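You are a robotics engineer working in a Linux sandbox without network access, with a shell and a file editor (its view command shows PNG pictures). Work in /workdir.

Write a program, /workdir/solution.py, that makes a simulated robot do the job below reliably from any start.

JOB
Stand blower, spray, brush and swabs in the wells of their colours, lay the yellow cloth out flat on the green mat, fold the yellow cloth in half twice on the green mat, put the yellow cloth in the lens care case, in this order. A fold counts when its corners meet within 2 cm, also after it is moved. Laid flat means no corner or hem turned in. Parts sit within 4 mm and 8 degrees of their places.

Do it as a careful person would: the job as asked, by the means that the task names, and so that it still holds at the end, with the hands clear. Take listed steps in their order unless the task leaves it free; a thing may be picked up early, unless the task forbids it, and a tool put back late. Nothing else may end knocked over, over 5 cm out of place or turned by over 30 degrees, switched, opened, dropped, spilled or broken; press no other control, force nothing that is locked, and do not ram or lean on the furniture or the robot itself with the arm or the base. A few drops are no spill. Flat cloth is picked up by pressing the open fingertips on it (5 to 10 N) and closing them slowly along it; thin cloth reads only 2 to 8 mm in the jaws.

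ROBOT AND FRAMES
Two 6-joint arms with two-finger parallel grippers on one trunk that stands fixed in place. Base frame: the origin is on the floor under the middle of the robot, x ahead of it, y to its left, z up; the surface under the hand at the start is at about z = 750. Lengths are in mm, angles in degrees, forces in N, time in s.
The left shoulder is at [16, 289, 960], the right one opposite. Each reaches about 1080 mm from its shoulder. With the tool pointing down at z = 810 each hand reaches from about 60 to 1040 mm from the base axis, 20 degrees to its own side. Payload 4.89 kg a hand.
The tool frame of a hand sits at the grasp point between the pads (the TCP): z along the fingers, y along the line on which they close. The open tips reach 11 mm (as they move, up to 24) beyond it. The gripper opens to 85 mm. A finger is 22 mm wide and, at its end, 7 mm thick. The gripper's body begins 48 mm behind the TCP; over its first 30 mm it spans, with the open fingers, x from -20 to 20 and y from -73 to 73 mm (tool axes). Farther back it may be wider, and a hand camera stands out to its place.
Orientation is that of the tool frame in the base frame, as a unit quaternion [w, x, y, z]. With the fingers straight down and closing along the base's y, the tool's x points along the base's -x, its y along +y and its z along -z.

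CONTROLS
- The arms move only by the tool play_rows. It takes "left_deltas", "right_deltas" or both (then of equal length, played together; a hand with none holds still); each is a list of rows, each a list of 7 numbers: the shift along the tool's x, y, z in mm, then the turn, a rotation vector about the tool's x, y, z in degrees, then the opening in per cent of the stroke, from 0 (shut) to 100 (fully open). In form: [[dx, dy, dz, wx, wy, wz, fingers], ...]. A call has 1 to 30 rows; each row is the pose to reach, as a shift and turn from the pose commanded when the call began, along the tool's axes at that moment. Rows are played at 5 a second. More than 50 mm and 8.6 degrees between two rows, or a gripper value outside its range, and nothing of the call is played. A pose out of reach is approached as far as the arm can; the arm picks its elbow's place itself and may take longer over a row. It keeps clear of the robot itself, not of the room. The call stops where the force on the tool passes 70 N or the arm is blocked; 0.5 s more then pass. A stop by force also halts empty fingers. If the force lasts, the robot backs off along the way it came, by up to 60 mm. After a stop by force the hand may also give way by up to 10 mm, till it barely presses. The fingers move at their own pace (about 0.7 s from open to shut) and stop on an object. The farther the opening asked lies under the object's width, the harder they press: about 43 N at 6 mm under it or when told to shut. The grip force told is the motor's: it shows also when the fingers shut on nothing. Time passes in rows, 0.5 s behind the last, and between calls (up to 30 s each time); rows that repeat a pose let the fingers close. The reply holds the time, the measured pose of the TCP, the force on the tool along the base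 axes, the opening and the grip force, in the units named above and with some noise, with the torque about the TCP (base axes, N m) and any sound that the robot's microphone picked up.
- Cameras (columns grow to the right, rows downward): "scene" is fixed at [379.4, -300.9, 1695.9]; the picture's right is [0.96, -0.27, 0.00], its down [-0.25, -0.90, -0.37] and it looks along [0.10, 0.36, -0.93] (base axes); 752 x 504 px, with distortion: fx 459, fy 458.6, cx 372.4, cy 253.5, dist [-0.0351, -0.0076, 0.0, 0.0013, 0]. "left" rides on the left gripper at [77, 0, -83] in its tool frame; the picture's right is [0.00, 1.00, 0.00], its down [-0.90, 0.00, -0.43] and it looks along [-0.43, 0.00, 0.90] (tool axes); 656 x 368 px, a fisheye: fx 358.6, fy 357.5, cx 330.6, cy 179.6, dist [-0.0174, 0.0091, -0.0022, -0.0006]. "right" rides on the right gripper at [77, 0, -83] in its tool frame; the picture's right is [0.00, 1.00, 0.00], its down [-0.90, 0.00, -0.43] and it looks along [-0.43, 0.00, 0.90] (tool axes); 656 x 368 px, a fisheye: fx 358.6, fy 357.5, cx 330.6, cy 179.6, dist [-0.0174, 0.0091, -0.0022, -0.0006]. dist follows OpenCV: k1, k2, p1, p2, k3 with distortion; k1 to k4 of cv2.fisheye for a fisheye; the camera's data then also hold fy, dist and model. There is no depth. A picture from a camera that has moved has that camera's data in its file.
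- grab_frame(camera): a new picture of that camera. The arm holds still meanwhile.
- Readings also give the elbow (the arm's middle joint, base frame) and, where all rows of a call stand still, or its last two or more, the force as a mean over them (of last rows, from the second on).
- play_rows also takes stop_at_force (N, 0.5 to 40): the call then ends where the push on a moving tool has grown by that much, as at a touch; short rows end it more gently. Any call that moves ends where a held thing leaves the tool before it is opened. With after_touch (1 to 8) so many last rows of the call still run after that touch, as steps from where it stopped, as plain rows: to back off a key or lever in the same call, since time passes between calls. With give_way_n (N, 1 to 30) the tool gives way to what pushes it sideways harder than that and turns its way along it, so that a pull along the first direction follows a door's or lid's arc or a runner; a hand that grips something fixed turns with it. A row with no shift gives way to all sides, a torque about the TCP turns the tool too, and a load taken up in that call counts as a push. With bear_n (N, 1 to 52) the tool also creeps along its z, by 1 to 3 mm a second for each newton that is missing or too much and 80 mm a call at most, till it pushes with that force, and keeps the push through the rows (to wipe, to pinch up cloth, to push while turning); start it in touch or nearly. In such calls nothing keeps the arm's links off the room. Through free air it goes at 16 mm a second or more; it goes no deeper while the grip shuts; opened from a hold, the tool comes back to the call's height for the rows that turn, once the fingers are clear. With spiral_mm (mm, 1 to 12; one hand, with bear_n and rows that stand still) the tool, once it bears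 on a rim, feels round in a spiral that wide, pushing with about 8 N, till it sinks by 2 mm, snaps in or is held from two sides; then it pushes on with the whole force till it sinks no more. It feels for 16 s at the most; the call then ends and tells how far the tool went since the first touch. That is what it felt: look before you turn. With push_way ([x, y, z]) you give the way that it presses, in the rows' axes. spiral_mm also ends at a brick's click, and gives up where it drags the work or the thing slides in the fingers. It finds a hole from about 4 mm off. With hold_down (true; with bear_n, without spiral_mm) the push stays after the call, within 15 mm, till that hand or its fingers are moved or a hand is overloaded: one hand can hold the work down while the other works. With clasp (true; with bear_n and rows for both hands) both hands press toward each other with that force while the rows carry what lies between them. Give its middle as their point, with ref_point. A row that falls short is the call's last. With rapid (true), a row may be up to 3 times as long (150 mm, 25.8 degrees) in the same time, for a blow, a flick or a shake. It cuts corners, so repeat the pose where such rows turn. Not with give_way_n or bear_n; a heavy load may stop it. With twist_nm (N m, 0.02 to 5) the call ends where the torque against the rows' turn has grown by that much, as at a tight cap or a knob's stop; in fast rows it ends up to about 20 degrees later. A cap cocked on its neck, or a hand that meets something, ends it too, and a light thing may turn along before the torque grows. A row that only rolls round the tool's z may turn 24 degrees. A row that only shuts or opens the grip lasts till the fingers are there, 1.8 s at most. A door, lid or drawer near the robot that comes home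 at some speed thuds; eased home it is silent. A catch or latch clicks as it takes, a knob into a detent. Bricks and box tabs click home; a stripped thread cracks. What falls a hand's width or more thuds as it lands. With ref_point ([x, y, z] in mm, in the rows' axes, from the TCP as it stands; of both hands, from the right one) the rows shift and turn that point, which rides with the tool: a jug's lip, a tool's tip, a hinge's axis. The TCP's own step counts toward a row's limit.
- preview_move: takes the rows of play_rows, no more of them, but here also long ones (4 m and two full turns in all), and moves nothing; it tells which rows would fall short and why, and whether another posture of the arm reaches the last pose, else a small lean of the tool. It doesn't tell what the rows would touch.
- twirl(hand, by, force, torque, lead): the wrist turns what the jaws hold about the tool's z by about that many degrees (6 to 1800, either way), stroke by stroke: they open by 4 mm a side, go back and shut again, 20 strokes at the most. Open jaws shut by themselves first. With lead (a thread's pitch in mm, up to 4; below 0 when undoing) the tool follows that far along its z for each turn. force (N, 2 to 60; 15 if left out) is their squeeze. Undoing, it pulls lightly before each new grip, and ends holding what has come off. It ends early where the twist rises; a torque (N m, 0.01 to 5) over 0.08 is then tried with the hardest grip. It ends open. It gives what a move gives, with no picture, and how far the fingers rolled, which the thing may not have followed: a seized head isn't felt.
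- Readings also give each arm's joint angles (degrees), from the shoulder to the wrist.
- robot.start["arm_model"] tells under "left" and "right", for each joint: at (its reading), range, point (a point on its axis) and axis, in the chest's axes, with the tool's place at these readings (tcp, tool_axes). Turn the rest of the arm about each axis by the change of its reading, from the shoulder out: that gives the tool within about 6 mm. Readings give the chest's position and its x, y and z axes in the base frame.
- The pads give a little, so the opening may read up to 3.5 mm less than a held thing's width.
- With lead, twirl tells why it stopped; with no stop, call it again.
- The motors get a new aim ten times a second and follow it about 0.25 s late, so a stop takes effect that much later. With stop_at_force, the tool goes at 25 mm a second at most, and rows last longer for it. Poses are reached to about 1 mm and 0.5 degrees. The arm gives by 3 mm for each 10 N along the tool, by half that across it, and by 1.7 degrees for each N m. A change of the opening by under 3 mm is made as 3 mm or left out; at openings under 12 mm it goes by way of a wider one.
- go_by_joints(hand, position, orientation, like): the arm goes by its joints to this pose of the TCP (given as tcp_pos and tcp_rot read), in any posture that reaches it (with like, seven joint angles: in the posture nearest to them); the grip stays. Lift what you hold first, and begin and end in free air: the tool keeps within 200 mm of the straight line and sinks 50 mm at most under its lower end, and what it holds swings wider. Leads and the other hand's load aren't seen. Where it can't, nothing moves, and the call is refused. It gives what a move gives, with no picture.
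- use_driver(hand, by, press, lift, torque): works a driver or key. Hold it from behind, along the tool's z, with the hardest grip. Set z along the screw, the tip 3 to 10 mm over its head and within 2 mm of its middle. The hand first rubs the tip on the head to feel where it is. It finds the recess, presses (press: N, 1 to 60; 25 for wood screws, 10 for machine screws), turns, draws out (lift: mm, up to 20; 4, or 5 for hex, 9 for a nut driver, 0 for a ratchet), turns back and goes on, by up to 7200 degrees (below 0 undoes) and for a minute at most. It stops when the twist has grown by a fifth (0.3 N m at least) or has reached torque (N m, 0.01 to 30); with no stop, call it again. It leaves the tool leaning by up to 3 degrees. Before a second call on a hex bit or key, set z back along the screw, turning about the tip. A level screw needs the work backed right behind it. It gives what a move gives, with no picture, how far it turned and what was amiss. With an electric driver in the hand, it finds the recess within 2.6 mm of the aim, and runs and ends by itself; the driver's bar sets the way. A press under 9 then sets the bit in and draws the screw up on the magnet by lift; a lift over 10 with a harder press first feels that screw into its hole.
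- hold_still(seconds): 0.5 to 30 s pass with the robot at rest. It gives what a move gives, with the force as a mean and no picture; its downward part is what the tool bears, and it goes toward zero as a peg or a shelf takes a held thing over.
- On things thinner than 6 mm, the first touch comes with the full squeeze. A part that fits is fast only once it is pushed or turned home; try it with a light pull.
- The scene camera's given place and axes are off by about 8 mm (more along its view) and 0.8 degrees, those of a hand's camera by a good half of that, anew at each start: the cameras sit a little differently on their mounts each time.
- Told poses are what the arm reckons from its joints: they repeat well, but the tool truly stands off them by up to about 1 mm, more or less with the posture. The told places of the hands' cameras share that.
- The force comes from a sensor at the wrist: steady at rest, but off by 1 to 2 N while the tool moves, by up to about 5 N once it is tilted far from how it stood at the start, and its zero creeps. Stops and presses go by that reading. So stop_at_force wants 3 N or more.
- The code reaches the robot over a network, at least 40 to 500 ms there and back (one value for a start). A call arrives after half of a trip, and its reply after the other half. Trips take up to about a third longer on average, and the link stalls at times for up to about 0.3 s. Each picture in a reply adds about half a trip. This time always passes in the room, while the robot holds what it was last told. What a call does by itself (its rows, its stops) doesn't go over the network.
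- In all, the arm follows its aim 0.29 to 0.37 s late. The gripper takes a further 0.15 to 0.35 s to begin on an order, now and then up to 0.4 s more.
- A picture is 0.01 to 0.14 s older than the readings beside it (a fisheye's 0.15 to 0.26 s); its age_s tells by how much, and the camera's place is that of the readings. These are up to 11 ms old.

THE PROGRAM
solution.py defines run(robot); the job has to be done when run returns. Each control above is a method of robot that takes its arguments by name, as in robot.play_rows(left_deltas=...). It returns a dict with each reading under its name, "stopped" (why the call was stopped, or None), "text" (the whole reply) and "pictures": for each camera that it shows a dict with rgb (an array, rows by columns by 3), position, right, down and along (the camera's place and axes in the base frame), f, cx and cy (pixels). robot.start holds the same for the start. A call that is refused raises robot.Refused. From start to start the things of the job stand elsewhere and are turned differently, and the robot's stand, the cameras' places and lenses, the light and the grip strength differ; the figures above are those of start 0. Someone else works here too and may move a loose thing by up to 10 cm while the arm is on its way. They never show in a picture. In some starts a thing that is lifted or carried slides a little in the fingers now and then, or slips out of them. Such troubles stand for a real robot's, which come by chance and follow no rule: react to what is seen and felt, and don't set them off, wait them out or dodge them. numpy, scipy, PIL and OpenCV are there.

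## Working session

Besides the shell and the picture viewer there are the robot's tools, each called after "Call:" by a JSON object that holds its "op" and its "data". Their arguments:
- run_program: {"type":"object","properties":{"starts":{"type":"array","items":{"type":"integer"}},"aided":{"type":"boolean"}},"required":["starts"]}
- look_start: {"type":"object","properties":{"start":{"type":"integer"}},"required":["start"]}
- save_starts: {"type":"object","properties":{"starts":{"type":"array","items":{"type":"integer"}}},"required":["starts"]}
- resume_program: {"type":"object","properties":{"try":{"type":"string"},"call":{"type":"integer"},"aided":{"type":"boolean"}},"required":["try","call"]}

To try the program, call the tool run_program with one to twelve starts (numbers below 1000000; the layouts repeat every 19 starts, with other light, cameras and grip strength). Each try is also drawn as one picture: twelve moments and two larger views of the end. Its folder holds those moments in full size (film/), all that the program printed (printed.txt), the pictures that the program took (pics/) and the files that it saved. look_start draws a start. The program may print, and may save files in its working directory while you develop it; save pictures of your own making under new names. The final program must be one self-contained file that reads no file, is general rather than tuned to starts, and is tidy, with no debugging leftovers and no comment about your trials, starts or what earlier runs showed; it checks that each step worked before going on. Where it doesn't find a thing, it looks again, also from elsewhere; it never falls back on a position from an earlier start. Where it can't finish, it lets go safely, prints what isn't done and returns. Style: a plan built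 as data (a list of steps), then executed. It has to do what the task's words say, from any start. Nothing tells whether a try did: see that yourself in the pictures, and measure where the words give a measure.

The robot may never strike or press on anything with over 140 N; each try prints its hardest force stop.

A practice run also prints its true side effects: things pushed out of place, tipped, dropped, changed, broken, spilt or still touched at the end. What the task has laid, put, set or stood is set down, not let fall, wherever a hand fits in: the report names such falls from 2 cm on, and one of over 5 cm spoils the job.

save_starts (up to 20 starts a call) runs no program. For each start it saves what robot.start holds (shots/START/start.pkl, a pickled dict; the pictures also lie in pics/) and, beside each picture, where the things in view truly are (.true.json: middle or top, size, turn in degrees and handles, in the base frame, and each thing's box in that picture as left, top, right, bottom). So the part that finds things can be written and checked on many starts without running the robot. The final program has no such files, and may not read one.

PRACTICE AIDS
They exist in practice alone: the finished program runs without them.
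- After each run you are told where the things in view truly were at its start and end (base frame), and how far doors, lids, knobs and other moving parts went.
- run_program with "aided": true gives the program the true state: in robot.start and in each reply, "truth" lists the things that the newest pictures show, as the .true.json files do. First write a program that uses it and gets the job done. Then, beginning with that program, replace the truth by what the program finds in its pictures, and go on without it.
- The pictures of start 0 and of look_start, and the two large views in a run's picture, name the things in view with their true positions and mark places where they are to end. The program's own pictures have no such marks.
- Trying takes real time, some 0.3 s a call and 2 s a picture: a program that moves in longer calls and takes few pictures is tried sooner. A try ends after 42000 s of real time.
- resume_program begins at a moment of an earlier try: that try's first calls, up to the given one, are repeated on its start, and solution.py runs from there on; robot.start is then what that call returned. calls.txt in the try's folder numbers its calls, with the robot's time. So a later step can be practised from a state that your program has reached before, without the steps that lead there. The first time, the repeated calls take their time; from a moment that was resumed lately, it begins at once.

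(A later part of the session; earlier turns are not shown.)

Call:
{"op": "run_program", "data": {"starts": [229,230,231,232,235,236,239,241,242,243,244,246], "aided": true}}

```text
start 229: the program ran to its end; ended at 410 s after 173 calls; force stops 0; side effects: none; picture: runs/045_start229/film.png
truly, at the start (base frame, mm): lens care case middle [565.0, 178.0, 766.0], turned 69.0 degrees; orange air blower middle [445.0, -235.0, 799.0], turned 171.0 degrees; blue spray bottle middle [514.0, -248.0, 791.0], turned 105.0 degrees; green lens brush middle [437.0, -326.0, 794.0], turned -83.0 degrees; purple swab tube middle [509.0, -396.0, 787.0], turned -1.0 degrees; yellow cloth middle [639.0, -291.0, 763.0], its own corners [[627.0, -197.0, 751.0], [578.0, -267.0, 751.0], [566.0, -381.0, 751.0], [752.0, -284.0, 751.0]], 40% lying open; green mat top [544.0, 10.0, 752.0], turned -90.0 degrees; lens care case top [600.0, 164.0, 757.0], turned 69.0 degrees; lens cap middle [783.0, -433.0, 822.0], turned -78.0 degrees; tilt foot middle [826.0, -356.0, 857.0], turned -77.0 degrees; focus ring middle [792.0, -431.0, 822.0], turned to 20.0 degrees (shut 0.0, open 120.0); rubber foot middle [880.0, -445.0, 868.0], turned -78.0 degrees; rubber foot middle [831.0, -222.0, 868.0], turned -78.0 degrees; console power button middle [824.0, 57.0, 788.0], slid to -0.0 (shut 0.0, open 2.0); projector middle [917.0, -320.0, 810.0], turned -78.0 degrees; red video plug middle [568.0, -703.0, 756.0], turned 0.0 degrees
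truly, at the end (base frame, mm): lens care case middle [564.0, 305.0, 765.0], turned 69.0 degrees; orange air blower middle [445.0, -235.0, 799.0], turned 171.0 degrees; blue spray bottle middle [514.0, -248.0, 791.0], turned 105.0 degrees; green lens brush middle [437.0, -326.0, 794.0], turned -83.0 degrees; purple swab tube middle [509.0, -396.0, 787.0], turned -1.0 degrees; yellow cloth middle [598.0, 288.0, 763.0], its own corners [[629.0, 212.0, 769.0], [586.0, 227.0, 766.0], [647.0, 222.0, 763.0], [629.0, 212.0, 765.0]], 27% lying open; green mat top [544.0, 10.0, 752.0], turned -90.0 degrees; lens care case top [599.0, 292.0, 756.0], turned 69.0 degrees; white power plug middle [441.0, -703.0, 755.0], turned 0.0 degrees; white power plug middle [483.0, -703.0, 755.0], turned 0.0 degrees; remote control middle [770.0, 450.0, 759.0], turned -6.0 degrees; red video plug middle [526.0, -703.0, 756.0], turned 0.0 degrees; red video plug middle [568.0, -703.0, 756.0], turned 0.0 degrees; white power lead middle [462.0, -831.0, 753.0]; console power button middle [824.0, 57.0, 788.0], slid to -0.0 (shut 0.0, open 2.0)
truly, parts that move: focus ring turns from 0 (shut) to 120 (open) degrees: 20 at the start, 20 to 20 on the way, 20 at the end; console power button slides from 0 (shut) to 2 (open) mm: -0 at the start, -0 to -0 on the way, -0 at the end

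start 230: the program ran to its end; ended at 449 s after 191 calls; force stops 0; side effects: none; picture: runs/045_start230/film.png
truly, at the start (base frame, mm): lens care case middle [632.0, 308.0, 765.0], turned 0.0 degrees; orange air blower middle [570.0, -324.0, 799.0], turned -5.0 degrees; blue spray bottle middle [489.0, -293.0, 791.0], turned -83.0 degrees; green lens brush middle [546.0, -163.0, 794.0], turned 32.0 degrees; purple swab tube middle [628.0, -374.0, 787.0], turned 69.0 degrees; yellow cloth middle [674.0, -245.0, 764.0], its own corners [[681.0, -145.0, 751.0], [632.0, -225.0, 751.0], [621.0, -288.0, 782.0], [767.0, -212.0, 753.0]], 33% lying open; green mat top [594.0, 60.0, 752.0], turned -90.0 degrees; lens care case top [632.0, 270.0, 757.0], turned 0.0 degrees; tilt foot middle [876.0, -306.0, 857.0], turned -78.0 degrees; lens cap middle [833.0, -383.0, 822.0], turned -78.0 degrees; focus ring middle [842.0, -381.0, 822.0], turned to 20.0 degrees (shut 0.0, open 120.0); console power button middle [874.0, 107.0, 788.0], slid to -0.0 (shut 0.0, open 2.0)
truly, at the end (base frame, mm): lens care case middle [632.0, 351.0, 765.0], turned 0.0 degrees; orange air blower middle [570.0, -324.0, 799.0], turned -5.0 degrees; blue spray bottle middle [489.0, -293.0, 791.0], turned -83.0 degrees; green lens brush middle [546.0, -163.0, 794.0], turned 32.0 degrees; purple swab tube middle [628.0, -374.0, 787.0], turned 69.0 degrees; yellow cloth middle [631.0, 313.0, 761.0], its own corners [[571.0, 251.0, 763.0], [571.0, 264.0, 768.0], [582.0, 252.0, 758.0], [573.0, 256.0, 758.0]], 27% lying open; green mat top [594.0, 60.0, 752.0], turned -90.0 degrees; lens care case top [632.0, 313.0, 756.0], turned 0.0 degrees; console power button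 middle [874.0, 107.0, 788.0], slid to -0.0 (shut 0.0, open 2.0); white power plug middle [491.0, -653.0, 755.0], turned 0.0 degrees; white power plug middle [533.0, -653.0, 755.0], turned 0.0 degrees; red video plug middle [576.0, -653.0, 756.0], turned 0.0 degrees; remote control middle [820.0, 500.0, 759.0], turned -6.0 degrees; red video plug middle [618.0, -653.0, 756.0], turned 0.0 degrees; white power lead middle [512.0, -781.0, 753.0]; games console middle [1008.0, 215.0, 777.0], turned -90.0 degrees
truly, parts that move: focus ring turns from 0 (shut) to 120 (open) degrees: 20 at the start, 20 to 20 on the way, 20 at the end; console power button slides from 0 (shut) to 2 (open) mm: -0 at the start, -0 to -0 on the way, -0 at the end

start 231: the program ran to its end; ended at 475 s after 187 calls; force stops 1, the hardest at 70 N; side effects: none; picture: runs/045_start231/film.png
truly, at the start (base frame, mm): lens care case middle [794.0, 279.0, 765.0], turned 92.0 degrees; orange air blower middle [616.0, -123.0, 799.0], turned -109.0 degrees; blue spray bottle middle [660.0, -202.0, 791.0], turned -82.0 degrees; green lens brush middle [684.0, -360.0, 794.0], turned -44.0 degrees; purple swab tube middle [647.0, -422.0, 787.0], turned -69.0 degrees; yellow cloth middle [736.0, -294.0, 764.0], its own corners [[749.0, -208.0, 751.0], [680.0, -265.0, 751.0], [675.0, -355.0, 811.0], [849.0, -325.0, 752.0]], 36% lying open; green mat top [694.0, 60.0, 752.0], turned -90.0 degrees; lens care case top [831.0, 280.0, 756.0], turned 92.0 degrees
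truly, at the end (base frame, mm): lens care case middle [743.0, 363.0, 764.0], turned 92.0 degrees; orange air blower middle [606.0, -145.0, 799.0], turned -76.0 degrees; blue spray bottle middle [660.0, -202.0, 791.0], turned -82.0 degrees; green lens brush middle [684.0, -360.0, 794.0], turned -44.0 degrees; purple swab tube middle [647.0, -422.0, 787.0], turned -69.0 degrees; yellow cloth middle [686.0, 35.0, 754.0], its own corners [[796.0, -95.0, 758.0], [563.0, -71.0, 758.0], [578.0, 168.0, 763.0], [815.0, 136.0, 770.0]], 98% lying open; green mat top [694.0, 60.0, 752.0], turned -90.0 degrees; lens care case top [781.0, 364.0, 755.0], turned 92.0 degrees; rubber foot middle [981.0, -172.0, 868.0], turned -78.0 degrees; dust filter middle [1065.0, -125.0, 817.0], turned -78.0 degrees; tilt foot middle [976.0, -306.0, 857.0], turned -77.0 degrees; games console middle [1108.0, 215.0, 777.0], turned -90.0 degrees; projector middle [1067.0, -270.0, 810.0], turned -78.0 degrees; lens cap middle [933.0, -383.0, 822.0], turned -78.0 degrees; focus ring middle [942.0, -381.0, 822.0], turned to 20.0 degrees (shut 0.0, open 120.0); remote control middle [920.0, 500.0, 759.0], turned -6.0 degrees
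truly, parts that move: focus ring turns from 0 (shut) to 120 (open) degrees: 20 at the start, 20 to 20 on the way, 20 at the end; console power button slides from 0 (shut) to 2 (open) mm: -0 at the start, -0 to -0 on the way, -0 at the end; brown spares box lid flap turns from 90 (shut) to 0 (open) degrees: 0 at the start, 0 to 0 on the way, 0 at the end; brown spares box right lid wing turns from 90 (shut) to 0 (open) degrees: 0 at the start, 0 to 0 on the way, 0 at the end

start 232: the program ran to its end; ended at 386 s after 178 calls; force stops 0; side effects: none; picture: runs/045_start232/film.png
truly, at the start (base frame, mm): lens care case middle [523.0, 428.0, 764.0], turned 93.0 degrees; orange air blower middle [439.0, -151.0, 799.0], turned -53.0 degrees; blue spray bottle middle [507.0, -338.0, 791.0], turned -77.0 degrees; green lens brush middle [398.0, -89.0, 794.0], turned 117.0 degrees; purple swab tube middle [481.0, -261.0, 787.0], turned 85.0 degrees; yellow cloth middle [589.0, -212.0, 765.0], its own corners [[587.0, -122.0, 751.0], [534.0, -188.0, 751.0], [537.0, -277.0, 759.0], [685.0, -175.0, 753.0]], 35% lying open; green mat top [494.0, 110.0, 752.0], turned -90.0 degrees; lens care case top [560.0, 430.0, 755.0], turned 93.0 degrees; tilt foot middle [776.0, -256.0, 857.0], turned -78.0 degrees; rubber foot middle [781.0, -122.0, 868.0], turned -78.0 degrees; lens cap middle [733.0, -333.0, 822.0], turned -78.0 degrees; focus ring middle [742.0, -331.0, 822.0], turned to 20.0 degrees (shut 0.0, open 120.0); console power button middle [774.0, 157.0, 788.0], slid to -0.0 (shut 0.0, open 2.0); rubber foot middle [830.0, -345.0, 868.0], turned -78.0 degrees; projector middle [867.0, -220.0, 810.0], turned -78.0 degrees; dust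 filter middle [865.0, -75.0, 817.0], turned -78.0 degrees
truly, at the end (base frame, mm): lens care case middle [523.0, 428.0, 764.0], turned 93.0 degrees; orange air blower middle [439.0, -151.0, 799.0], turned -53.0 degrees; blue spray bottle middle [507.0, -338.0, 791.0], turned -77.0 degrees; green lens brush middle [442.0, -103.0, 761.0], turned 73.0 degrees; purple swab tube middle [481.0, -261.0, 787.0], turned 85.0 degrees; yellow cloth middle [557.0, 118.0, 761.0], its own corners [[605.0, 236.0, 777.0], [426.0, 88.0, 753.0], [623.0, -14.0, 753.0], [616.0, 197.0, 779.0]], 55% lying open; green mat top [494.0, 110.0, 752.0], turned -90.0 degrees; lens care case top [560.0, 430.0, 755.0], turned 93.0 degrees; rubber foot middle [781.0, -122.0, 868.0], turned -78.0 degrees
truly, parts that move: focus ring turns from 0 (shut) to 120 (open) degrees: 20 at the start, 20 to 20 on the way, 20 at the end; console power button slides from 0 (shut) to 2 (open) mm: -0 at the start, -0 to -0 on the way, -0 at the end

start 235: the program ran to its end; ended at 465 s after 226 calls; force stops 0; side effects: lk cloth is still touched; picture: runs/045_start235/film.png
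truly, at the start (base frame, mm): lens care case middle [563.0, 177.0, 766.0], turned -19.0 degrees; orange air blower middle [470.0, -236.0, 799.0], turned 100.0 degrees; blue spray bottle middle [474.0, -469.0, 791.0], turned -47.0 degrees; green lens brush middle [466.0, -300.0, 794.0], turned 124.0 degrees; purple swab tube middle [518.0, -341.0, 787.0], turned -135.0 degrees; yellow cloth middle [618.0, -301.0, 767.0], its own corners [[630.0, -200.0, 751.0], [580.0, -280.0, 751.0], [547.0, -412.0, 751.0], [713.0, -288.0, 755.0]], 35% lying open; green mat top [544.0, 10.0, 752.0], turned -90.0 degrees; lens care case top [551.0, 141.0, 757.0], turned -19.0 degrees; console power button middle [824.0, 57.0, 788.0], slid to -0.0 (shut 0.0, open 2.0); lens cap middle [783.0, -433.0, 822.0], turned -78.0 degrees; focus ring middle [792.0, -431.0, 822.0], turned to 20.0 degrees (shut 0.0, open 120.0); tilt foot middle [826.0, -356.0, 857.0], turned -78.0 degrees
truly, at the end (base frame, mm): lens care case middle [561.0, 327.0, 765.0], turned -19.0 degrees; orange air blower middle [470.0, -236.0, 799.0], turned 100.0 degrees; blue spray bottle middle [474.0, -469.0, 791.0], turned -47.0 degrees; green lens brush middle [466.0, -300.0, 794.0], turned 124.0 degrees; purple swab tube middle [518.0, -341.0, 787.0], turned -135.0 degrees; yellow cloth middle [536.0, -9.0, 1053.0], its own corners [[552.0, -16.0, 1150.0], [549.0, -15.0, 1156.0], [627.0, -24.0, 957.0], [602.0, -28.0, 945.0]], 10% lying open; green mat top [544.0, 10.0, 752.0], turned -90.0 degrees; lens care case top [549.0, 291.0, 756.0], turned -19.0 degrees; white power plug middle [441.0, -703.0, 755.0], turned 0.0 degrees; white power plug middle [483.0, -703.0, 755.0], turned 0.0 degrees; red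 video plug middle [526.0, -703.0, 756.0], turned 0.0 degrees; red video plug middle [568.0, -703.0, 756.0], turned 0.0 degrees; white power lead middle [462.0, -831.0, 753.0]
truly, parts that move: console power button slides from 0 (shut) to 2 (open) mm: -0 at the start, -0 to -0 on the way, -0 at the end; focus ring turns from 0 (shut) to 120 (open) degrees: 20 at the start, 20 to 20 on the way, 20 at the end

start 236: the program ran to its end; ended at 437 s after 205 calls; force stops 0; side effects: lk cloth is still touched; picture: runs/045_start236/film.png
truly, at the start (base frame, mm): lens care case middle [535.0, 241.0, 766.0], turned 98.0 degrees; orange air blower middle [434.0, -193.0, 799.0], turned -11.0 degrees; blue spray bottle middle [387.0, -275.0, 791.0], turned -33.0 degrees; green lens brush middle [414.0, -354.0, 794.0], turned 131.0 degrees; purple swab tube middle [521.0, -438.0, 787.0], turned 177.0 degrees; yellow cloth middle [576.0, -239.0, 766.0], its own corners [[583.0, -146.0, 751.0], [531.0, -217.0, 751.0], [508.0, -351.0, 751.0], [670.0, -214.0, 754.0]], 37% lying open; green mat top [494.0, 60.0, 752.0], turned -90.0 degrees; lens care case top [572.0, 247.0, 757.0], turned 98.0 degrees; tilt foot middle [776.0, -306.0, 857.0], turned -77.0 degrees; lens cap middle [733.0, -383.0, 822.0], turned -78.0 degrees; focus ring middle [742.0, -381.0, 822.0], turned to 20.0 degrees (shut 0.0, open 120.0); rubber foot middle [781.0, -172.0, 868.0], turned -78.0 degrees; rubber foot middle [830.0, -395.0, 868.0], turned -78.0 degrees; console power button middle [774.0, 107.0, 788.0], slid to -0.0 (shut 0.0, open 2.0); projector middle [867.0, -270.0, 810.0], turned -78.0 degrees; dust filter middle [865.0, -125.0, 817.0], turned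 -78.0 degrees
truly, at the end (base frame, mm): lens care case middle [536.0, 377.0, 764.0], turned 98.0 degrees; orange air blower middle [434.0, -193.0, 799.0], turned -11.0 degrees; blue spray bottle middle [387.0, -275.0, 791.0], turned -33.0 degrees; green lens brush middle [414.0, -354.0, 794.0], turned 131.0 degrees; purple swab tube middle [521.0, -438.0, 787.0], turned 177.0 degrees; yellow cloth middle [458.0, 34.0, 761.0], its own corners [[475.0, 177.0, 768.0], [475.0, -43.0, 768.0], [436.0, -58.0, 756.0], [469.0, -19.0, 762.0]], 32% lying open; green mat top [494.0, 60.0, 752.0], turned -90.0 degrees; lens care case top [573.0, 382.0, 755.0], turned 98.0 degrees; console power button middle [774.0, 107.0, 788.0], slid to -0.0 (shut 0.0, open 2.0); rubber foot middle [781.0, -172.0, 868.0], turned -78.0 degrees; remote control middle [720.0, 500.0, 759.0], turned -6.0 degrees
truly, parts that move: focus ring turns from 0 (shut) to 120 (open) degrees: 20 at the start, 20 to 20 on the way, 20 at the end; console power button slides from 0 (shut) to 2 (open) mm: -0 at the start, -0 to -0 on the way, -0 at the end

start 239: the program ran to its end; ended at 487 s after 198 calls; force stops 0; side effects: lk cloth is still touched; picture: runs/045_start239/film.png
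truly, at the start (base frame, mm): lens care case middle [635.0, 244.0, 766.0], turned -118.0 degrees; orange air blower middle [485.0, -208.0, 799.0], turned -145.0 degrees; blue spray bottle middle [476.0, -394.0, 791.0], turned -52.0 degrees; green lens brush middle [478.0, -319.0, 794.0], turned -140.0 degrees; purple swab tube middle [405.0, -113.0, 787.0], turned 56.0 degrees; yellow cloth middle [648.0, -225.0, 767.0], its own corners [[638.0, -135.0, 751.0], [592.0, -211.0, 751.0], [638.0, -351.0, 788.0], [716.0, -186.0, 753.0]], 37% lying open; green mat top [544.0, 60.0, 752.0], turned -90.0 degrees; lens care case top [602.0, 262.0, 757.0], turned -118.0 degrees; lens cap middle [783.0, -383.0, 822.0], turned -78.0 degrees; focus ring middle [792.0, -381.0, 822.0], turned to 20.0 degrees (shut 0.0, open 120.0); tilt foot middle [826.0, -306.0, 857.0], turned -77.0 degrees; rubber foot middle [831.0, -172.0, 868.0], turned -78.0 degrees; console power button middle [824.0, 107.0, 788.0], slid to -0.0 (shut 0.0, open 2.0); rubber foot middle [880.0, -395.0, 868.0], turned -78.0 degrees; red video plug middle [526.0, -653.0, 756.0], turned 0.0 degrees; white power plug middle [483.0, -653.0, 755.0], turned 0.0 degrees
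truly, at the end (base frame, mm): lens care case middle [564.0, 401.0, 764.0], turned -118.0 degrees; orange air blower middle [485.0, -208.0, 799.0], turned -145.0 degrees; blue spray bottle middle [476.0, -394.0, 791.0], turned -52.0 degrees; green lens brush middle [478.0, -319.0, 794.0], turned -140.0 degrees; purple swab tube middle [405.0, -113.0, 787.0], turned 56.0 degrees; yellow cloth middle [529.0, 68.0, 1103.0], its own corners [[539.0, 62.0, 1204.0], [602.0, 44.0, 1000.0], [610.0, 46.0, 1006.0], [538.0, 56.0, 1191.0]], 12% lying open; green mat top [544.0, 60.0, 752.0], turned -90.0 degrees; lens care case top [531.0, 419.0, 755.0], turned -118.0 degrees; white power plug middle [441.0, -653.0, 755.0], turned 0.0 degrees; white power plug middle [483.0, -653.0, 755.0], turned 0.0 degrees; red video plug middle [526.0, -653.0, 756.0], turned 0.0 degrees; red video plug middle [568.0, -653.0, 756.0], turned 0.0 degrees; white power lead middle [462.0, -781.0, 753.0]; red video lead middle [547.0, -781.0, 753.0]
truly, parts that move: focus ring turns from 0 (shut) to 120 (open) degrees: 20 at the start, 20 to 20 on the way, 20 at the end; console power button slides from 0 (shut) to 2 (open) mm: -0 at the start, -0 to -0 on the way, -0 at the end

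start 241: the program ran to its end; ended at 458 s after 208 calls; force stops 0; side effects: none; picture: runs/045_start241/film.png
truly, at the start (base frame, mm): lens care case middle [686.0, 236.0, 766.0], turned 17.0 degrees; orange air blower middle [633.0, -134.0, 799.0], turned -4.0 degrees; blue spray bottle middle [664.0, -414.0, 791.0], turned -11.0 degrees; green lens brush middle [640.0, -336.0, 794.0], turned 91.0 degrees; purple swab tube middle [512.0, -217.0, 787.0], turned 13.0 degrees; yellow cloth middle [704.0, -283.0, 767.0], its own corners [[706.0, -197.0, 751.0], [660.0, -270.0, 751.0], [655.0, -398.0, 754.0], [789.0, -246.0, 752.0]], 34% lying open; green mat top [644.0, 60.0, 752.0], turned -90.0 degrees; lens care case top [697.0, 200.0, 757.0], turned 17.0 degrees; lens cap middle [883.0, -383.0, 822.0], turned -78.0 degrees; focus ring middle [892.0, -381.0, 822.0], turned to 20.0 degrees (shut 0.0, open 120.0); tilt foot middle [926.0, -306.0, 857.0], turned -78.0 degrees; red video plug middle [668.0, -653.0, 756.0], turned 0.0 degrees; red video plug middle [626.0, -653.0, 756.0], turned 0.0 degrees; white power plug middle [583.0, -653.0, 755.0], turned 0.0 degrees; white power plug middle [541.0, -653.0, 755.0], turned 0.0 degrees; rubber foot middle [931.0, -172.0, 868.0], turned -78.0 degrees
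truly, at the end (base frame, mm): lens care case middle [687.0, 374.0, 765.0], turned 17.0 degrees; orange air blower middle [777.0, -306.0, 774.0], turned 43.0 degrees; blue spray bottle middle [664.0, -414.0, 791.0], turned -11.0 degrees; green lens brush middle [640.0, -336.0, 794.0], turned 91.0 degrees; purple swab tube middle [512.0, -217.0, 787.0], turned 13.0 degrees; yellow cloth middle [646.0, 35.0, 763.0], its own corners [[561.0, -33.0, 760.0], [607.0, 164.0, 765.0], [615.0, -20.0, 771.0], [687.0, -100.0, 759.0]], 49% lying open; green mat top [644.0, 60.0, 752.0], turned -90.0 degrees; lens care case top [698.0, 338.0, 756.0], turned 17.0 degrees; rubber foot middle [931.0, -172.0, 868.0], turned -78.0 degrees
truly, parts that move: focus ring turns from 0 (shut) to 120 (open) degrees: 20 at the start, 20 to 20 on the way, 20 at the end; brown spares box right lid wing turns from 90 (shut) to 0 (open) degrees: 0 at the start, 0 to 0 on the way, 0 at the end; brown spares box lid flap turns from 90 (shut) to 0 (open) degrees: 0 at the start, 0 to 0 on the way, 0 at the end; console power button slides from 0 (shut) to 2 (open) mm: -0 at the start, -0 to -0 on the way, -0 at the end

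start 242: the program ran to its end; ended at 447 s after 223 calls; force stops 0; side effects: lk cloth is still touched; picture: runs/045_start242/film.png
truly, at the start (base frame, mm): lens care case middle [593.0, 179.0, 766.0], turned 41.0 degrees; orange air blower middle [369.0, -424.0, 799.0], turned -86.0 degrees; blue spray bottle middle [392.0, -312.0, 791.0], turned 153.0 degrees; green lens brush middle [392.0, -261.0, 794.0], turned -102.0 degrees; purple swab tube middle [485.0, -331.0, 787.0], turned 89.0 degrees; yellow cloth middle [565.0, -315.0, 765.0], its own corners [[552.0, -213.0, 751.0], [506.0, -296.0, 751.0], [501.0, -393.0, 788.0], [642.0, -314.0, 751.0]], 32% lying open; green mat top [494.0, 10.0, 752.0], turned -90.0 degrees; lens care case top [618.0, 151.0, 757.0], turned 41.0 degrees; lens cap middle [733.0, -433.0, 822.0], turned -78.0 degrees; focus ring middle [742.0, -431.0, 822.0], turned to 20.0 degrees (shut 0.0, open 120.0); tilt foot middle [776.0, -356.0, 857.0], turned -78.0 degrees; rubber foot middle [830.0, -445.0, 868.0], turned -78.0 degrees; rubber foot middle [781.0, -222.0, 868.0], turned -78.0 degrees; projector middle [867.0, -320.0, 810.0], turned -78.0 degrees; red video plug middle [518.0, -703.0, 756.0], turned 0.0 degrees; red video plug middle [476.0, -703.0, 756.0], turned 0.0 degrees
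truly, at the end (base frame, mm): lens care case middle [512.0, 271.0, 765.0], turned 42.0 degrees; orange air blower middle [369.0, -424.0, 799.0], turned -86.0 degrees; blue spray bottle middle [392.0, -312.0, 791.0], turned 153.0 degrees; green lens brush middle [392.0, -261.0, 794.0], turned -102.0 degrees; purple swab tube middle [485.0, -331.0, 787.0], turned 89.0 degrees; yellow cloth middle [533.0, 240.0, 761.0], its own corners [[528.0, 155.0, 760.0], [520.0, 163.0, 766.0], [534.0, 162.0, 758.0], [529.0, 159.0, 759.0]], 27% lying open; green mat top [494.0, 10.0, 752.0], turned -90.0 degrees; lens care case top [536.0, 242.0, 756.0], turned 42.0 degrees; remote control middle [720.0, 450.0, 759.0], turned -6.0 degrees; white power plug middle [391.0, -703.0, 755.0], turned 0.0 degrees; white power plug middle [433.0, -703.0, 755.0], turned 0.0 degrees; red video plug middle [476.0, -703.0, 756.0], turned 0.0 degrees; console power button middle [774.0, 58.0, 788.0], slid to -0.0 (shut 0.0, open 2.0); red video plug middle [518.0, -703.0, 756.0], turned 0.0 degrees; white power lead middle [412.0, -831.0, 753.0]; red video lead middle [497.0, -831.0, 753.0]
truly, parts that move: focus ring turns from 0 (shut) to 120 (open) degrees: 20 at the start, 20 to 20 on the way, 20 at the end; console power button slides from 0 (shut) to 2 (open) mm: -0 at the start, -0 to -0 on the way, -0 at the end

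start 243: the program ran to its end; ended at 417 s after 174 calls; force stops 0; side effects: lk swabs on the floor; picture: runs/045_start243/film.png
truly, at the start (base frame, mm): lens care case middle [517.0, 356.0, 764.0], turned 20.0 degrees; orange air blower middle [426.0, -242.0, 799.0], turned -129.0 degrees; blue spray bottle middle [417.0, -390.0, 791.0], turned 133.0 degrees; green lens brush middle [384.0, -331.0, 794.0], turned -175.0 degrees; purple swab tube middle [484.0, -167.0, 787.0], turned 22.0 degrees; yellow cloth middle [567.0, -329.0, 764.0], its own corners [[554.0, -232.0, 751.0], [510.0, -308.0, 751.0], [509.0, -442.0, 751.0], [653.0, -320.0, 751.0]], 39% lying open; green mat top [494.0, 10.0, 752.0], turned -90.0 degrees; lens care case top [529.0, 320.0, 755.0], turned 20.0 degrees; tilt foot middle [776.0, -356.0, 857.0], turned -78.0 degrees; lens cap middle [733.0, -433.0, 822.0], turned -78.0 degrees; focus ring middle [742.0, -431.0, 822.0], turned to 20.0 degrees (shut 0.0, open 120.0); rubber foot middle [781.0, -222.0, 868.0], turned -78.0 degrees; rubber foot middle [830.0, -445.0, 868.0], turned -78.0 degrees; console power button middle [774.0, 57.0, 788.0], slid to -0.0 (shut 0.0, open 2.0); projector middle [867.0, -320.0, 810.0], turned -78.0 degrees; dust filter middle [865.0, -175.0, 817.0], turned -78.0 degrees
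truly, at the end (base frame, mm): lens care case middle [517.0, 356.0, 764.0], turned 20.0 degrees; orange air blower middle [426.0, -242.0, 799.0], turned -129.0 degrees; blue spray bottle middle [417.0, -390.0, 791.0], turned 133.0 degrees; green lens brush middle [384.0, -331.0, 794.0], turned -175.0 degrees; purple swab tube middle [520.0, -326.0, 14.0], turned 56.0 degrees; yellow cloth middle [400.0, -9.0, 766.0], its own corners [[357.0, -106.0, 762.0], [400.0, -119.0, 753.0], [374.0, 103.0, 766.0], [405.0, 102.0, 755.0]], 27% lying open; green mat top [494.0, 10.0, 752.0], turned -90.0 degrees; lens care case top [529.0, 320.0, 755.0], turned 20.0 degrees
truly, parts that move: focus ring turns from 0 (shut) to 120 (open) degrees: 20 at the start, 20 to 20 on the way, 20 at the end; console power button slides from 0 (shut) to 2 (open) mm: -0 at the start, -0 to -0 on the way, -0 at the end

start 244: the program ran to its end; ended at 412 s after 187 calls; force stops 0; side effects: lk cloth is still touched; picture: runs/045_start244/film.png
truly, at the start (base frame, mm): lens care case middle [718.0, 335.0, 764.0], turned -176.0 degrees; orange air blower middle [590.0, -203.0, 799.0], turned -51.0 degrees; blue spray bottle middle [669.0, -206.0, 791.0], turned -21.0 degrees; green lens brush middle [670.0, -489.0, 794.0], turned 11.0 degrees; purple swab tube middle [626.0, -326.0, 787.0], turned 119.0 degrees; yellow cloth middle [785.0, -330.0, 765.0], its own corners [[777.0, -229.0, 751.0], [725.0, -305.0, 751.0], [754.0, -456.0, 770.0], [852.0, -302.0, 751.0]], 38% lying open; green mat top [694.0, 10.0, 752.0], turned -90.0 degrees; lens care case top [715.0, 373.0, 755.0], turned -176.0 degrees; lens cap middle [933.0, -433.0, 822.0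], turned -78.0 degrees; tilt foot middle [976.0, -356.0, 857.0], turned -78.0 degrees; rubber foot middle [981.0, -222.0, 868.0], turned -78.0 degrees; focus ring middle [942.0, -431.0, 822.0], turned to 20.0 degrees (shut 0.0, open 120.0)
truly, at the end (base frame, mm): lens care case middle [718.0, 335.0, 764.0], turned -176.0 degrees; orange air blower middle [590.0, -203.0, 799.0], turned -51.0 degrees; blue spray bottle middle [669.0, -206.0, 791.0], turned -21.0 degrees; green lens brush middle [670.0, -489.0, 794.0], turned 11.0 degrees; purple swab tube middle [626.0, -326.0, 787.0], turned 119.0 degrees; yellow cloth middle [712.0, 370.0, 761.0], its own corners [[658.0, 310.0, 768.0], [663.0, 312.0, 756.0], [659.0, 308.0, 757.0], [658.0, 310.0, 766.0]], 24% lying open; green mat top [694.0, 10.0, 752.0], turned -90.0 degrees; lens care case top [715.0, 373.0, 755.0], turned -176.0 degrees; remote control middle [920.0, 450.0, 759.0], turned -6.0 degrees; microfibre cloth middle [1103.0, 448.0, 753.0], its own corners [[1010.0, 545.0, 753.0], [1004.0, 360.0, 753.0], [1190.0, 353.0, 753.0], [1196.0, 538.0, 753.0]], 100% lying open; console power button middle [974.0, 57.0, 788.0], slid to -0.0 (shut 0.0, open 2.0); headphones middle [1070.0, 665.0, 787.0], turned -95.0 degrees; games console middle [1108.0, 165.0, 777.0], turned -90.0 degrees; white power plug middle [591.0, -703.0, 755.0], turned 0.0 degrees; white power plug middle [633.0, -703.0, 755.0], turned 0.0 degrees
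truly, parts that move: focus ring turns from 0 (shut) to 120 (open) degrees: 20 at the start, 20 to 20 on the way, 20 at the end; brown spares box right lid wing turns from 90 (shut) to 0 (open) degrees: 0 at the start, 0 to 0 on the way, 0 at the end; brown spares box lid flap turns from 90 (shut) to 0 (open) degrees: 0 at the start, 0 to 0 on the way, 0 at the end; brown spares box lid turns from 90 (shut) to 0 (open) degrees: -0 at the start, -0 to -0 on the way, -0 at the end; console power button slides from 0 (shut) to 2 (open) mm: -0 at the start, -0 to -0 on the way, -0 at the end

start 246: the program ran to its end; ended at 447 s after 165 calls; force stops 0; side effects: lk cloth is still touched; picture: runs/045_start246/film.png
truly, at the start (base frame, mm): lens care case middle [513.0, 549.0, 764.0], turned 167.0 degrees; orange air blower middle [489.0, -274.0, 799.0], turned 163.0 degrees; blue spray bottle middle [579.0, -292.0, 791.0], turned 11.0 degrees; green lens brush middle [493.0, -43.0, 794.0], turned 140.0 degrees; purple swab tube middle [403.0, -245.0, 787.0], turned -176.0 degrees; yellow cloth middle [576.0, -195.0, 773.0], its own corners [[574.0, -117.0, 751.0], [551.0, -200.0, 751.0], [545.0, -308.0, 780.0], [663.0, -168.0, 752.0]], 29% lying open; green mat top [494.0, 160.0, 752.0], turned -90.0 degrees; lens care case top [521.0, 585.0, 755.0], turned 167.0 degrees; tilt foot middle [776.0, -206.0, 857.0], turned -78.0 degrees; rubber foot middle [781.0, -72.0, 868.0], turned -78.0 degrees; lens cap middle [733.0, -283.0, 822.0], turned -78.0 degrees; focus ring middle [742.0, -281.0, 822.0], turned to 20.0 degrees (shut 0.0, open 120.0); rubber foot middle [830.0, -295.0, 868.0], turned -78.0 degrees; projector middle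 [867.0, -170.0, 810.0], turned -78.0 degrees; dust filter middle [865.0, -25.0, 817.0], turned -78.0 degrees; rubber foot middle [936.0, -38.0, 868.0], turned -78.0 degrees
truly, at the end (base frame, mm): lens care case middle [513.0, 549.0, 764.0], turned 167.0 degrees; orange air blower middle [489.0, -274.0, 799.0], turned 163.0 degrees; blue spray bottle middle [579.0, -292.0, 791.0], turned 11.0 degrees; green lens brush middle [493.0, -43.0, 794.0], turned 140.0 degrees; purple swab tube middle [403.0, -245.0, 787.0], turned -176.0 degrees; yellow cloth middle [517.0, 158.0, 754.0], its own corners [[598.0, 33.0, 755.0], [631.0, 260.0, 760.0], [414.0, 292.0, 753.0], [393.0, 57.0, 765.0]], 92% lying open; green mat top [494.0, 160.0, 752.0], turned -90.0 degrees; lens care case top [521.0, 585.0, 755.0], turned 167.0 degrees; console power button middle [774.0, 207.0, 788.0], slid to -0.0 (shut 0.0, open 2.0); rubber foot middle [781.0, -72.0, 868.0], turned -78.0 degrees; dust filter middle [865.0, -25.0, 817.0], turned -78.0 degrees; games console middle [908.0, 315.0, 777.0], turned -90.0 degrees; tilt foot middle [776.0, -206.0, 857.0], turned -78.0 degrees; projector middle [867.0, -170.0, 810.0], turned -78.0 degrees; rubber foot middle [936.0, -38.0, 868.0], turned -78.0 degrees; lens cap middle [733.0, -283.0, 822.0], turned -78.0 degrees
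truly, parts that move: focus ring turns from 0 (shut) to 120 (open) degrees: 20 at the start, 20 to 20 on the way, 20 at the end; hub power knob turns from 0 (shut) to 90 (open) degrees: 0 at the start, 0 to 0 on the way, 0 at the end; console power button slides from 0 (shut) to 2 (open) mm: -0 at the start, -0 to -0 on the way, -0 at the end
```

```bash
cd /workdir; python3 dev/sm.py 045 2>&1 | cut -c1-220 | head -230
```

```text
== 045_start229 
  c32 318s o0.4 t43 85,115,210,152 a0.39 189x193 <98 64 120 84> p
  c43 547s o0.52 t33 165,121,178,185 a0.52 200x214 <83 92 52 100>
  c53 696s o0.52 t32 165,126,186,188 a0.5 198x207 <86 76 58 101> p S162/0.0
  c69 1094s o0.71 t29 183,242,166,225 a0.74 214x241 <91 146 64 69 98> p S214/180.
  c82 1361s o0.95 t16 232,243,229,239 a0.95 238x249 <91 87 88 88> D
  c89 1460s o1.0 t8 243,241,244,245 a1.0 252x247 <90 91 88 97> p
  c106 1901s o0.52 t11 8,244,7,247 a0.51 127x254 <91 91 87 93> p TAKEN True [3.2, 3.2]
  c131 2418s o0.27 t22 7,9,12,7 a0.27 135x128 <94 117 120 88 92> Gfold212 SCOOP4.3 Glaid61
  c167 3258s o0.27 t39 46,61,21,4 a0.28 135x132 <95 121 140 93 92> Gtray61 LATE
== 045_start230 
  c32 294s o0.33 t45 94,71,167,109 a0.31 141x203 <141 97 68 135 84> p
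  c43 498s o0.45 t48 95,143,157,158 a0.42 172x218 <99 119 138 90 91 102> p S168/0.0
  c56 788s o0.83 t24 215,242,163,202 a0.83 237x241 <88 96 49 92> p S212/180.
  c69 999s o0.94 t16 227,243,230,234 a0.92 234x247 <92 94 76 86> p S216/180.
  c82 1233s o0.94 t16 230,245,228,235 a0.92 235x247 <95 98 77 84> p S209/0.0
  c95 1501s o0.97 t15 243,248,232,238 a0.96 241x247 <94 89 93 91> D
  c102 1592s o1.0 t12 247,239,244,246 a0.97 246x246 <95 92 86 89> D
  c109 1681s o1.0 t8 247,243,244,245 a0.99 247x246 <88 91 88 85> p
  c126 2017s o0.52 t10 5,248,6,245 a0.5 126x251 <90 92 86 90> p TAKEN True [3.1, 3.1]
  c151 2593s o0.27 t18 7,9,5,8 a0.26 130x128 <89 105 90 93> Gfold211 SCOOP3.9 Glaid19
  c187 3270s o0.27 t27 14,19,10,7 a0.28 133x131 <85 95 85 90> Gtray19 LATE
== 045_start231 
  c38 352s o0.36 t59 89,108,186,154 a0.34 154x196 <111 84 98 69 119 136 147 97> p
  c52 568s o0.51 t39 118,138,226,196 a0.5 230x217 <79 99 114 113> p
  c65 750s o0.52 t38 118,127,225,190 a0.51 226x220 <86 114 117 137 82> p S302/180.
  c78 1110s o0.47 t20 168,194,227,191 a0.46 151x331 <137 71 110 62 120> MISHAP stopped in row 21 (right hand): the for
  c88 1163s o0.47 t20 168,194,227,191 a0.46 150x331 <143 69 111 62 120> p
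  c101 1433s o0.36 t33 27,132,118,84 a0.35 147x191 <97 98 111 120> p S145/0.0
  c117 1917s o0.57 t31 82,153,116,228 a0.55 245x183 <93 99 101 131 117> p S210/0.0
  c133 2256s o0.92 t22 230,243,226,227 a0.94 238x248 <91 87 83 87> D
  c143 2368s o0.97 t26 244,243,234,226 a0.98 247x246 <91 92 104 83> D
  c150 2459s o0.99 t24 244,245,237,227 a1.0 250x248 <90 93 110 83> p S220/180.
  c164 2788s o0.98 t22 226,238,237,230 a0.98 248x248 <110 97 100 82>
  c170 2841s o0.98 t22 226,238,237,230 a0.98 248x248 <114 95 99 83> p S222/180.
  c183 3211s o0.94 t21 215,236,237,234 a0.94 247x248 <113 96 100 74> D LATE
== 045_start232 
  c17 186s o0.35 t50 85,89,180,111 a0.28 149x201 <77 54 93 85 97 120 131 62 116> p
  c28 445s o0.52 t42 109,127,198,162 a0.49 187x204 <101 93 25 96 86 123> p S140/180.
  c41 693s o0.85 t26 133,236,238,202 a0.85 239x240 <102 87 91 98> p S211/0.0
  c54 942s o0.96 t15 243,228,232,237 a0.97 247x247 <99 94 86 88> D
  c61 1011s o1.0 t12 242,246,237,242 a1.01 249x249 <92 96 91 92> p
  c78 1352s o0.53 t8 245,4,247,5 a0.52 128x250 <92 87 90 91> p TAKEN True [2.7, 3.6]
  c103 1950s o0.27 t18 16,11,4,6 a0.28 133x132 <91 95 95 100> Gfold216 SCOOP4.0 Glaid16
  c141 2375s o0.27 t19 16,9,2,8 a0.28 137x132 <98 92 92 98> Gtray16
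  c149 2435s o0.27 t19 16,9,2,8 a0.29 137x132 <96 91 92 101> Gtray16
  c153 2451s o0.27 t19 16,9,2,8 a0.29 138x133 <98 94 89 100> p
  c165 2861s o0.38 t43 170,48,200,20 a0.38 123x219 <104 96 94 132> p S194/0.0
  c178 3311s o0.55 t39 233,222,213,41 a0.57 203x253 <93 147 106 93> LATE
== 045_start235 
  c33 284s o0.35 t58 94,136,207,121 a0.33 141x234 <84 104 96 72 144> p
  c44 482s o0.35 t52 137,100,203,115 a0.33 142x208 <80 146 95 134 115> p S214/0.0
  c58 772s o0.93 t17 243,225,240,234 a0.94 240x245 <95 70 87 86> D
  c65 843s o0.99 t15 238,239,239,243 a0.98 246x243 <96 87 93 81> D
  c72 900s o0.97 t22 225,241,239,242 a0.96 245x243 <92 88 90 73> p S211/0.0
  c88 1213s o1.0 t15 234,245,244,228 a0.99 248x248 <96 89 89 91> D
  c95 1289s o1.0 t10 243,246,247,238 a1.0 249x248 <90 91 91 94> D
  c102 1351s o1.0 t10 242,246,247,238 a1.0 249x248 <87 83 88 93> p
  c119 1738s o0.53 t10 5,246,5,245 a0.51 127x251 <91 92 89 95> p TAKEN True [2.9, 3.1]
  c144 2210s o0.27 t18 2,14,8,11 a0.26 131x129 <91 99 90 91> Gfold214 SCOOP4.4 Glaid16
  c180 2724s o0.27 t20 1,16,10,12 a0.28 132x133 <90 89 87 90> Gtray16
  c199 2946s o0.27 t22 2,17,9,10 a0.28 132x134 <92 88 86 92> Gtray17
  c220 3112s o0.27 t20 1,16,9,11 a0.27 130x132 <88 92 86 92> p LATE
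== 045_start236 
  c32 311s o0.37 t51 88,136,212,110 a0.33 141x229 <132 93 75 63 134 148 138 84> p
  c46 573s o0.51 t37 95,140,228,162 a0.5 201x224 <95 145 82 96 132 108 140> p S208/0.0
  c62 833s o0.97 t16 241,240,238,235 a0.97 251x246 <97 68 86 89> D
  c69 916s o1.0 t9 246,242,243,245 a1.01 248x249 <90 89 90 90> p
  c86 1283s o0.53 t8 246,7,246,5 a0.52 127x250 <93 85 90 91> p TAKEN True [2.9, 3.1]
  c111 1912s o0.27 t20 17,10,6,5 a0.27 134x128 <94 99 97 94> Gfold217 SCOOP3.9 Glaid16
  c149 2387s o0.27 t19 15,7,6,6 a0.28 135x130 <94 87 89 100> Gtray15
  c170 2608s o0.27 t20 16,7,5,6 a0.28 136x130 <95 85 91 100> Gtray16
  c189 2784s o0.27 t19 15,6,6,6 a0.29 136x134 <95 92 91 105> p
  c201 3160s o0.36 t28 217,46,55,197 a0.34 132x268 <93 128 60 118 107> p LATE
== 045_start239 
  c33 315s o0.37 t56 89,152,186,93 a0.37 146x235 <91 111 148 69 124> p
  c44 551s o0.45 t40 77,132,167,177 a0.44 199x212 <84 88 106 101> p S185/0.0
  c60 885s o0.99 t17 242,228,241,244 a1.0 252x248 <91 95 96 91> D
  c67 952s o1.0 t6 243,245,242,245 a1.02 253x249 <85 98 94 92> p
  c84 1350s o0.53 t8 246,2,247,7 a0.52 128x251 <86 86 94 89> p TAKEN True [2.8, 3.7]
  c109 1943s o0.26 t16 12,3,11,7 a0.27 132x129 <98 93 96 92> Gfold213 SCOOP3.9 Glaid10
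  c145 2534s o0.27 t21 9,3,4,8 a0.28 133x135 <92 91 83 97> Gtray9
  c173 2833s o0.27 t21 10,4,4,9 a0.29 134x135 <90 91 97 94> Gtray10
  c193 3026s o0.27 t19 10,3,4,9 a0.29 131x137 <95 88 94 91> p LATE
== 045_start241 
  c32 298s o0.34 t55 86,128,203,96 a0.33 134x228 <146 88 123 96 71 128> p
  c43 549s o0.33 t50 188,92,187,200 a0.3 139x276 <84 115 93 121 75> p S194/0.0
  c59 831s o0.86 t22 207,217,235,236 a0.85 245x237 <88 93 136 97 91> p S219/180.
  c72 1029s o0.96 t19 232,247,230,245 a0.96 237x249 <89 93 89 87> D
  c79 1120s o0.99 t9 241,247,245,246 a1.0 250x248 <90 92 89 95> p
  c96 1478s o0.53 t12 6,248,5,248 a0.52 127x254 <91 91 89 90> p TAKEN True [2.8, 2.8]
  c121 1992s o0.27 t20 10,11,9,7 a0.27 133x129 <92 104 91 98> Gfold215 SCOOP3.9 Glaid15
  c157 2501s o0.27 t21 12,14,8,3 a0.28 134x130 <90 96 88 90> Gtray14
  c175 2686s o0.27 t22 12,14,8,3 a0.28 134x131 <90 96 88 89> Gtray14
  c195 2884s o0.27 t21 12,14,7,3 a0.27 134x128 <86 98 87 90> p
  c208 3302s o0.49 t29 202,184,108,143 a0.5 217x214 <55 95 141 121 129> LATE
== 045_start242 
  c32 278s o0.32 t45 95,104,166,135 a0.29 184x162 <30 128 108 142 73 134> p
  c43 494s o0.38 t41 148,113,166,189 a0.36 155x267 <74 92 37> p
  c54 607s o0.39 t37 152,107,170,194 a0.37 152x268 <76 91 45 133> p S198/0.5
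  c70 901s o0.81 t29 204,243,161,206 a0.83 226x247 <88 93 58 98> p S217/180.
  c83 1128s o0.94 t16 230,245,229,233 a0.95 238x250 <95 93 76 87> p S214/0.5
  c96 1339s o0.97 t15 236,247,231,239 a0.98 247x251 <90 90 76 92> D
  c103 1424s o1.0 t12 243,243,246,241 a1.01 249x247 <89 91 84 89> p
  c120 1842s o0.53 t8 4,248,5,247 a0.52 128x252 <88 91 89 89> p TAKEN True [3.0, 3.3]
  c145 2281s o0.27 t17 8,11,10,5 a0.27 134x129 <92 109 94 94> Gfold214 SCOOP3.7 Glaid18
  c181 2899s o0.27 t27 13,17,6,4 a0.28 132x133 <98 88 90 89> Gtray17
  c199 3081s o0.27 t27 13,16,7,4 a0.28 133x132 <97 95 91 87> Gtray16
  c221 3280s o0.27 t26 13,16,6,4 a0.28 133x133 <96 91 90 89> LATE
== 045_start243 
  c17 200s o0.39 t47 88,134,189,132 a0.38 163x236 <146 81 125 97 67 126> p
  c28 404s o0.4 t44 210,91,153,196 a0.37 167x254 <53 141 94 45 111 109> p S157/0.0
  c41 654s o0.91 t18 222,240,236,228 a0.93 254x234 <91 101 86 101> p S219/0.0
  c54 916s o0.98 t16 232,245,230,243 a0.98 240x249 <97 89 90 89> D
  c61 983s o1.0 t9 242,246,246,248 a1.01 248x250 <89 100 90 87> p
  c78 1314s o0.52 t10 5,246,3,248 a0.52 127x252 <91 86 90 90> p TAKEN True [2.8, 3.1]
  c103 1872s o0.27 t16 12,11,2,13 a0.27 132x128 <89 99 96 90> Gfold213 SCOOP4.5 Glaid17
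  c139 2363s o0.28 t19 11,8,3,15 a0.28 134x132 <94 89 95 88> Gtray15
  c145 2407s o0.28 t19 11,8,3,15 a0.28 134x131 <92 91 94 87> Gtray15
  c149 2425s o0.28 t19 11,8,3,15 a0.28 134x133 <94 89 94 87> p
  c161 2835s o0.29 t51 27,186,21,215 a0.3 138x209 <91 63 119 132 102> p S205/180.
  c174 3315s o0.27 t41 46,224,33,214 a0.26 85x231 <129 100 101 97 131> LATE
== 045_start244 
  c17 209s o0.38 t48 92,155,184,105 a0.38 147x235 <89 110 66 110> p
  c31 490s o0.58 t38 109,127,176,177 a0.57 228x214 <89 92 103 80 106> p S181/0.0
  c44 686s o0.9 t16 233,230,189,211 a0.9 250x234 <95 98 123 44> p S205/180.
  c57 958s o0.95 t17 245,232,226,230 a0.93 236x247 <92 97 108 74> p S203/0.0
  c70 1194s o0.99 t14 247,233,240,245 a0.99 249x247 <95 95 97 85> D
  c77 1261s o1.0 t7 244,244,241,245 a1.0 249x246 <92 96 96 86> D
  c84 1324s o0.97 t16 236,243,240,241 a0.97 246x244 <90 96 94 61>
  c94 1505s o0.94 t26 220,243,220,245 a0.93 250x236 <90 96 85 90> p S218/180.
  c107 1842s o0.95 t18 241,232,239,235 a0.94 237x246 <88 97 91 75> D
  c114 1909s o1.0 t7 244,248,247,246 a1.01 249x250 <88 88 87 91> p
  c131 2253s o0.53 t12 245,2,248,4 a0.51 126x250 <90 87 90 94> p TAKEN True [1.9, 3.4]
  c156 2837s o0.26 t24 15,9,13,4 a0.26 128x131 <99 97 119 90> Gfold217 SCOOP4.2 Glaid13 LATE
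== 045_start246 
  c17 194s o0.29 t58 86,112,185,103 a0.28 127x208 <140 119 63 104 97 83 85> p
  c28 447s o0.32 t47 130,76,140,144 a0.31 178x157 <139 81 97 146 88 128> p S187/0.0
  c41 748s o0.91 t22 211,242,242,184 a0.91 245x243 <87 134 85 89> p S217/0.0
  c54 1028s o0.96 t16 242,230,231,230 a0.95 243x247 <89 94 78 91> D
  c61 1127s o0.99 t13 247,246,234,236 a1.0 247x247 <90 95 93 86> D
  c68 1204s o1.0 t13 248,246,235,235 a1.0 247x248 <88 94 95 86> p S218/0.0
  c84 1524s o0.99 t16 233,240,224,238 a0.98 245x249 <87 96 80 110> p S214/0.0
  c98 1884s o0.99 t15 235,245,235,226 a0.99 252x246 <112 88 89 93> p S220/0.0
  c111 2187s o0.96 t16 234,244,220,238 a0.96 238x249 <92 85 92 117> p S212/0.0
  c127 2459s o0.97 t16 230,240,233,227 a0.97 249x246 <115 87 77 99> p S221/0.0
  c140 2826s o0.96 t16 230,241,222,237 a0.96 239x249 <90 91 90 118 115>
  c146 2874s o0.96 t16 230,241,222,237 a0.96 239x249 <90 93 90 118 122> p S212/0.0
  c162 3227s o0.96 t16 225,237,234,227 a0.95 245x247 <119 94 89 99> LATE
```

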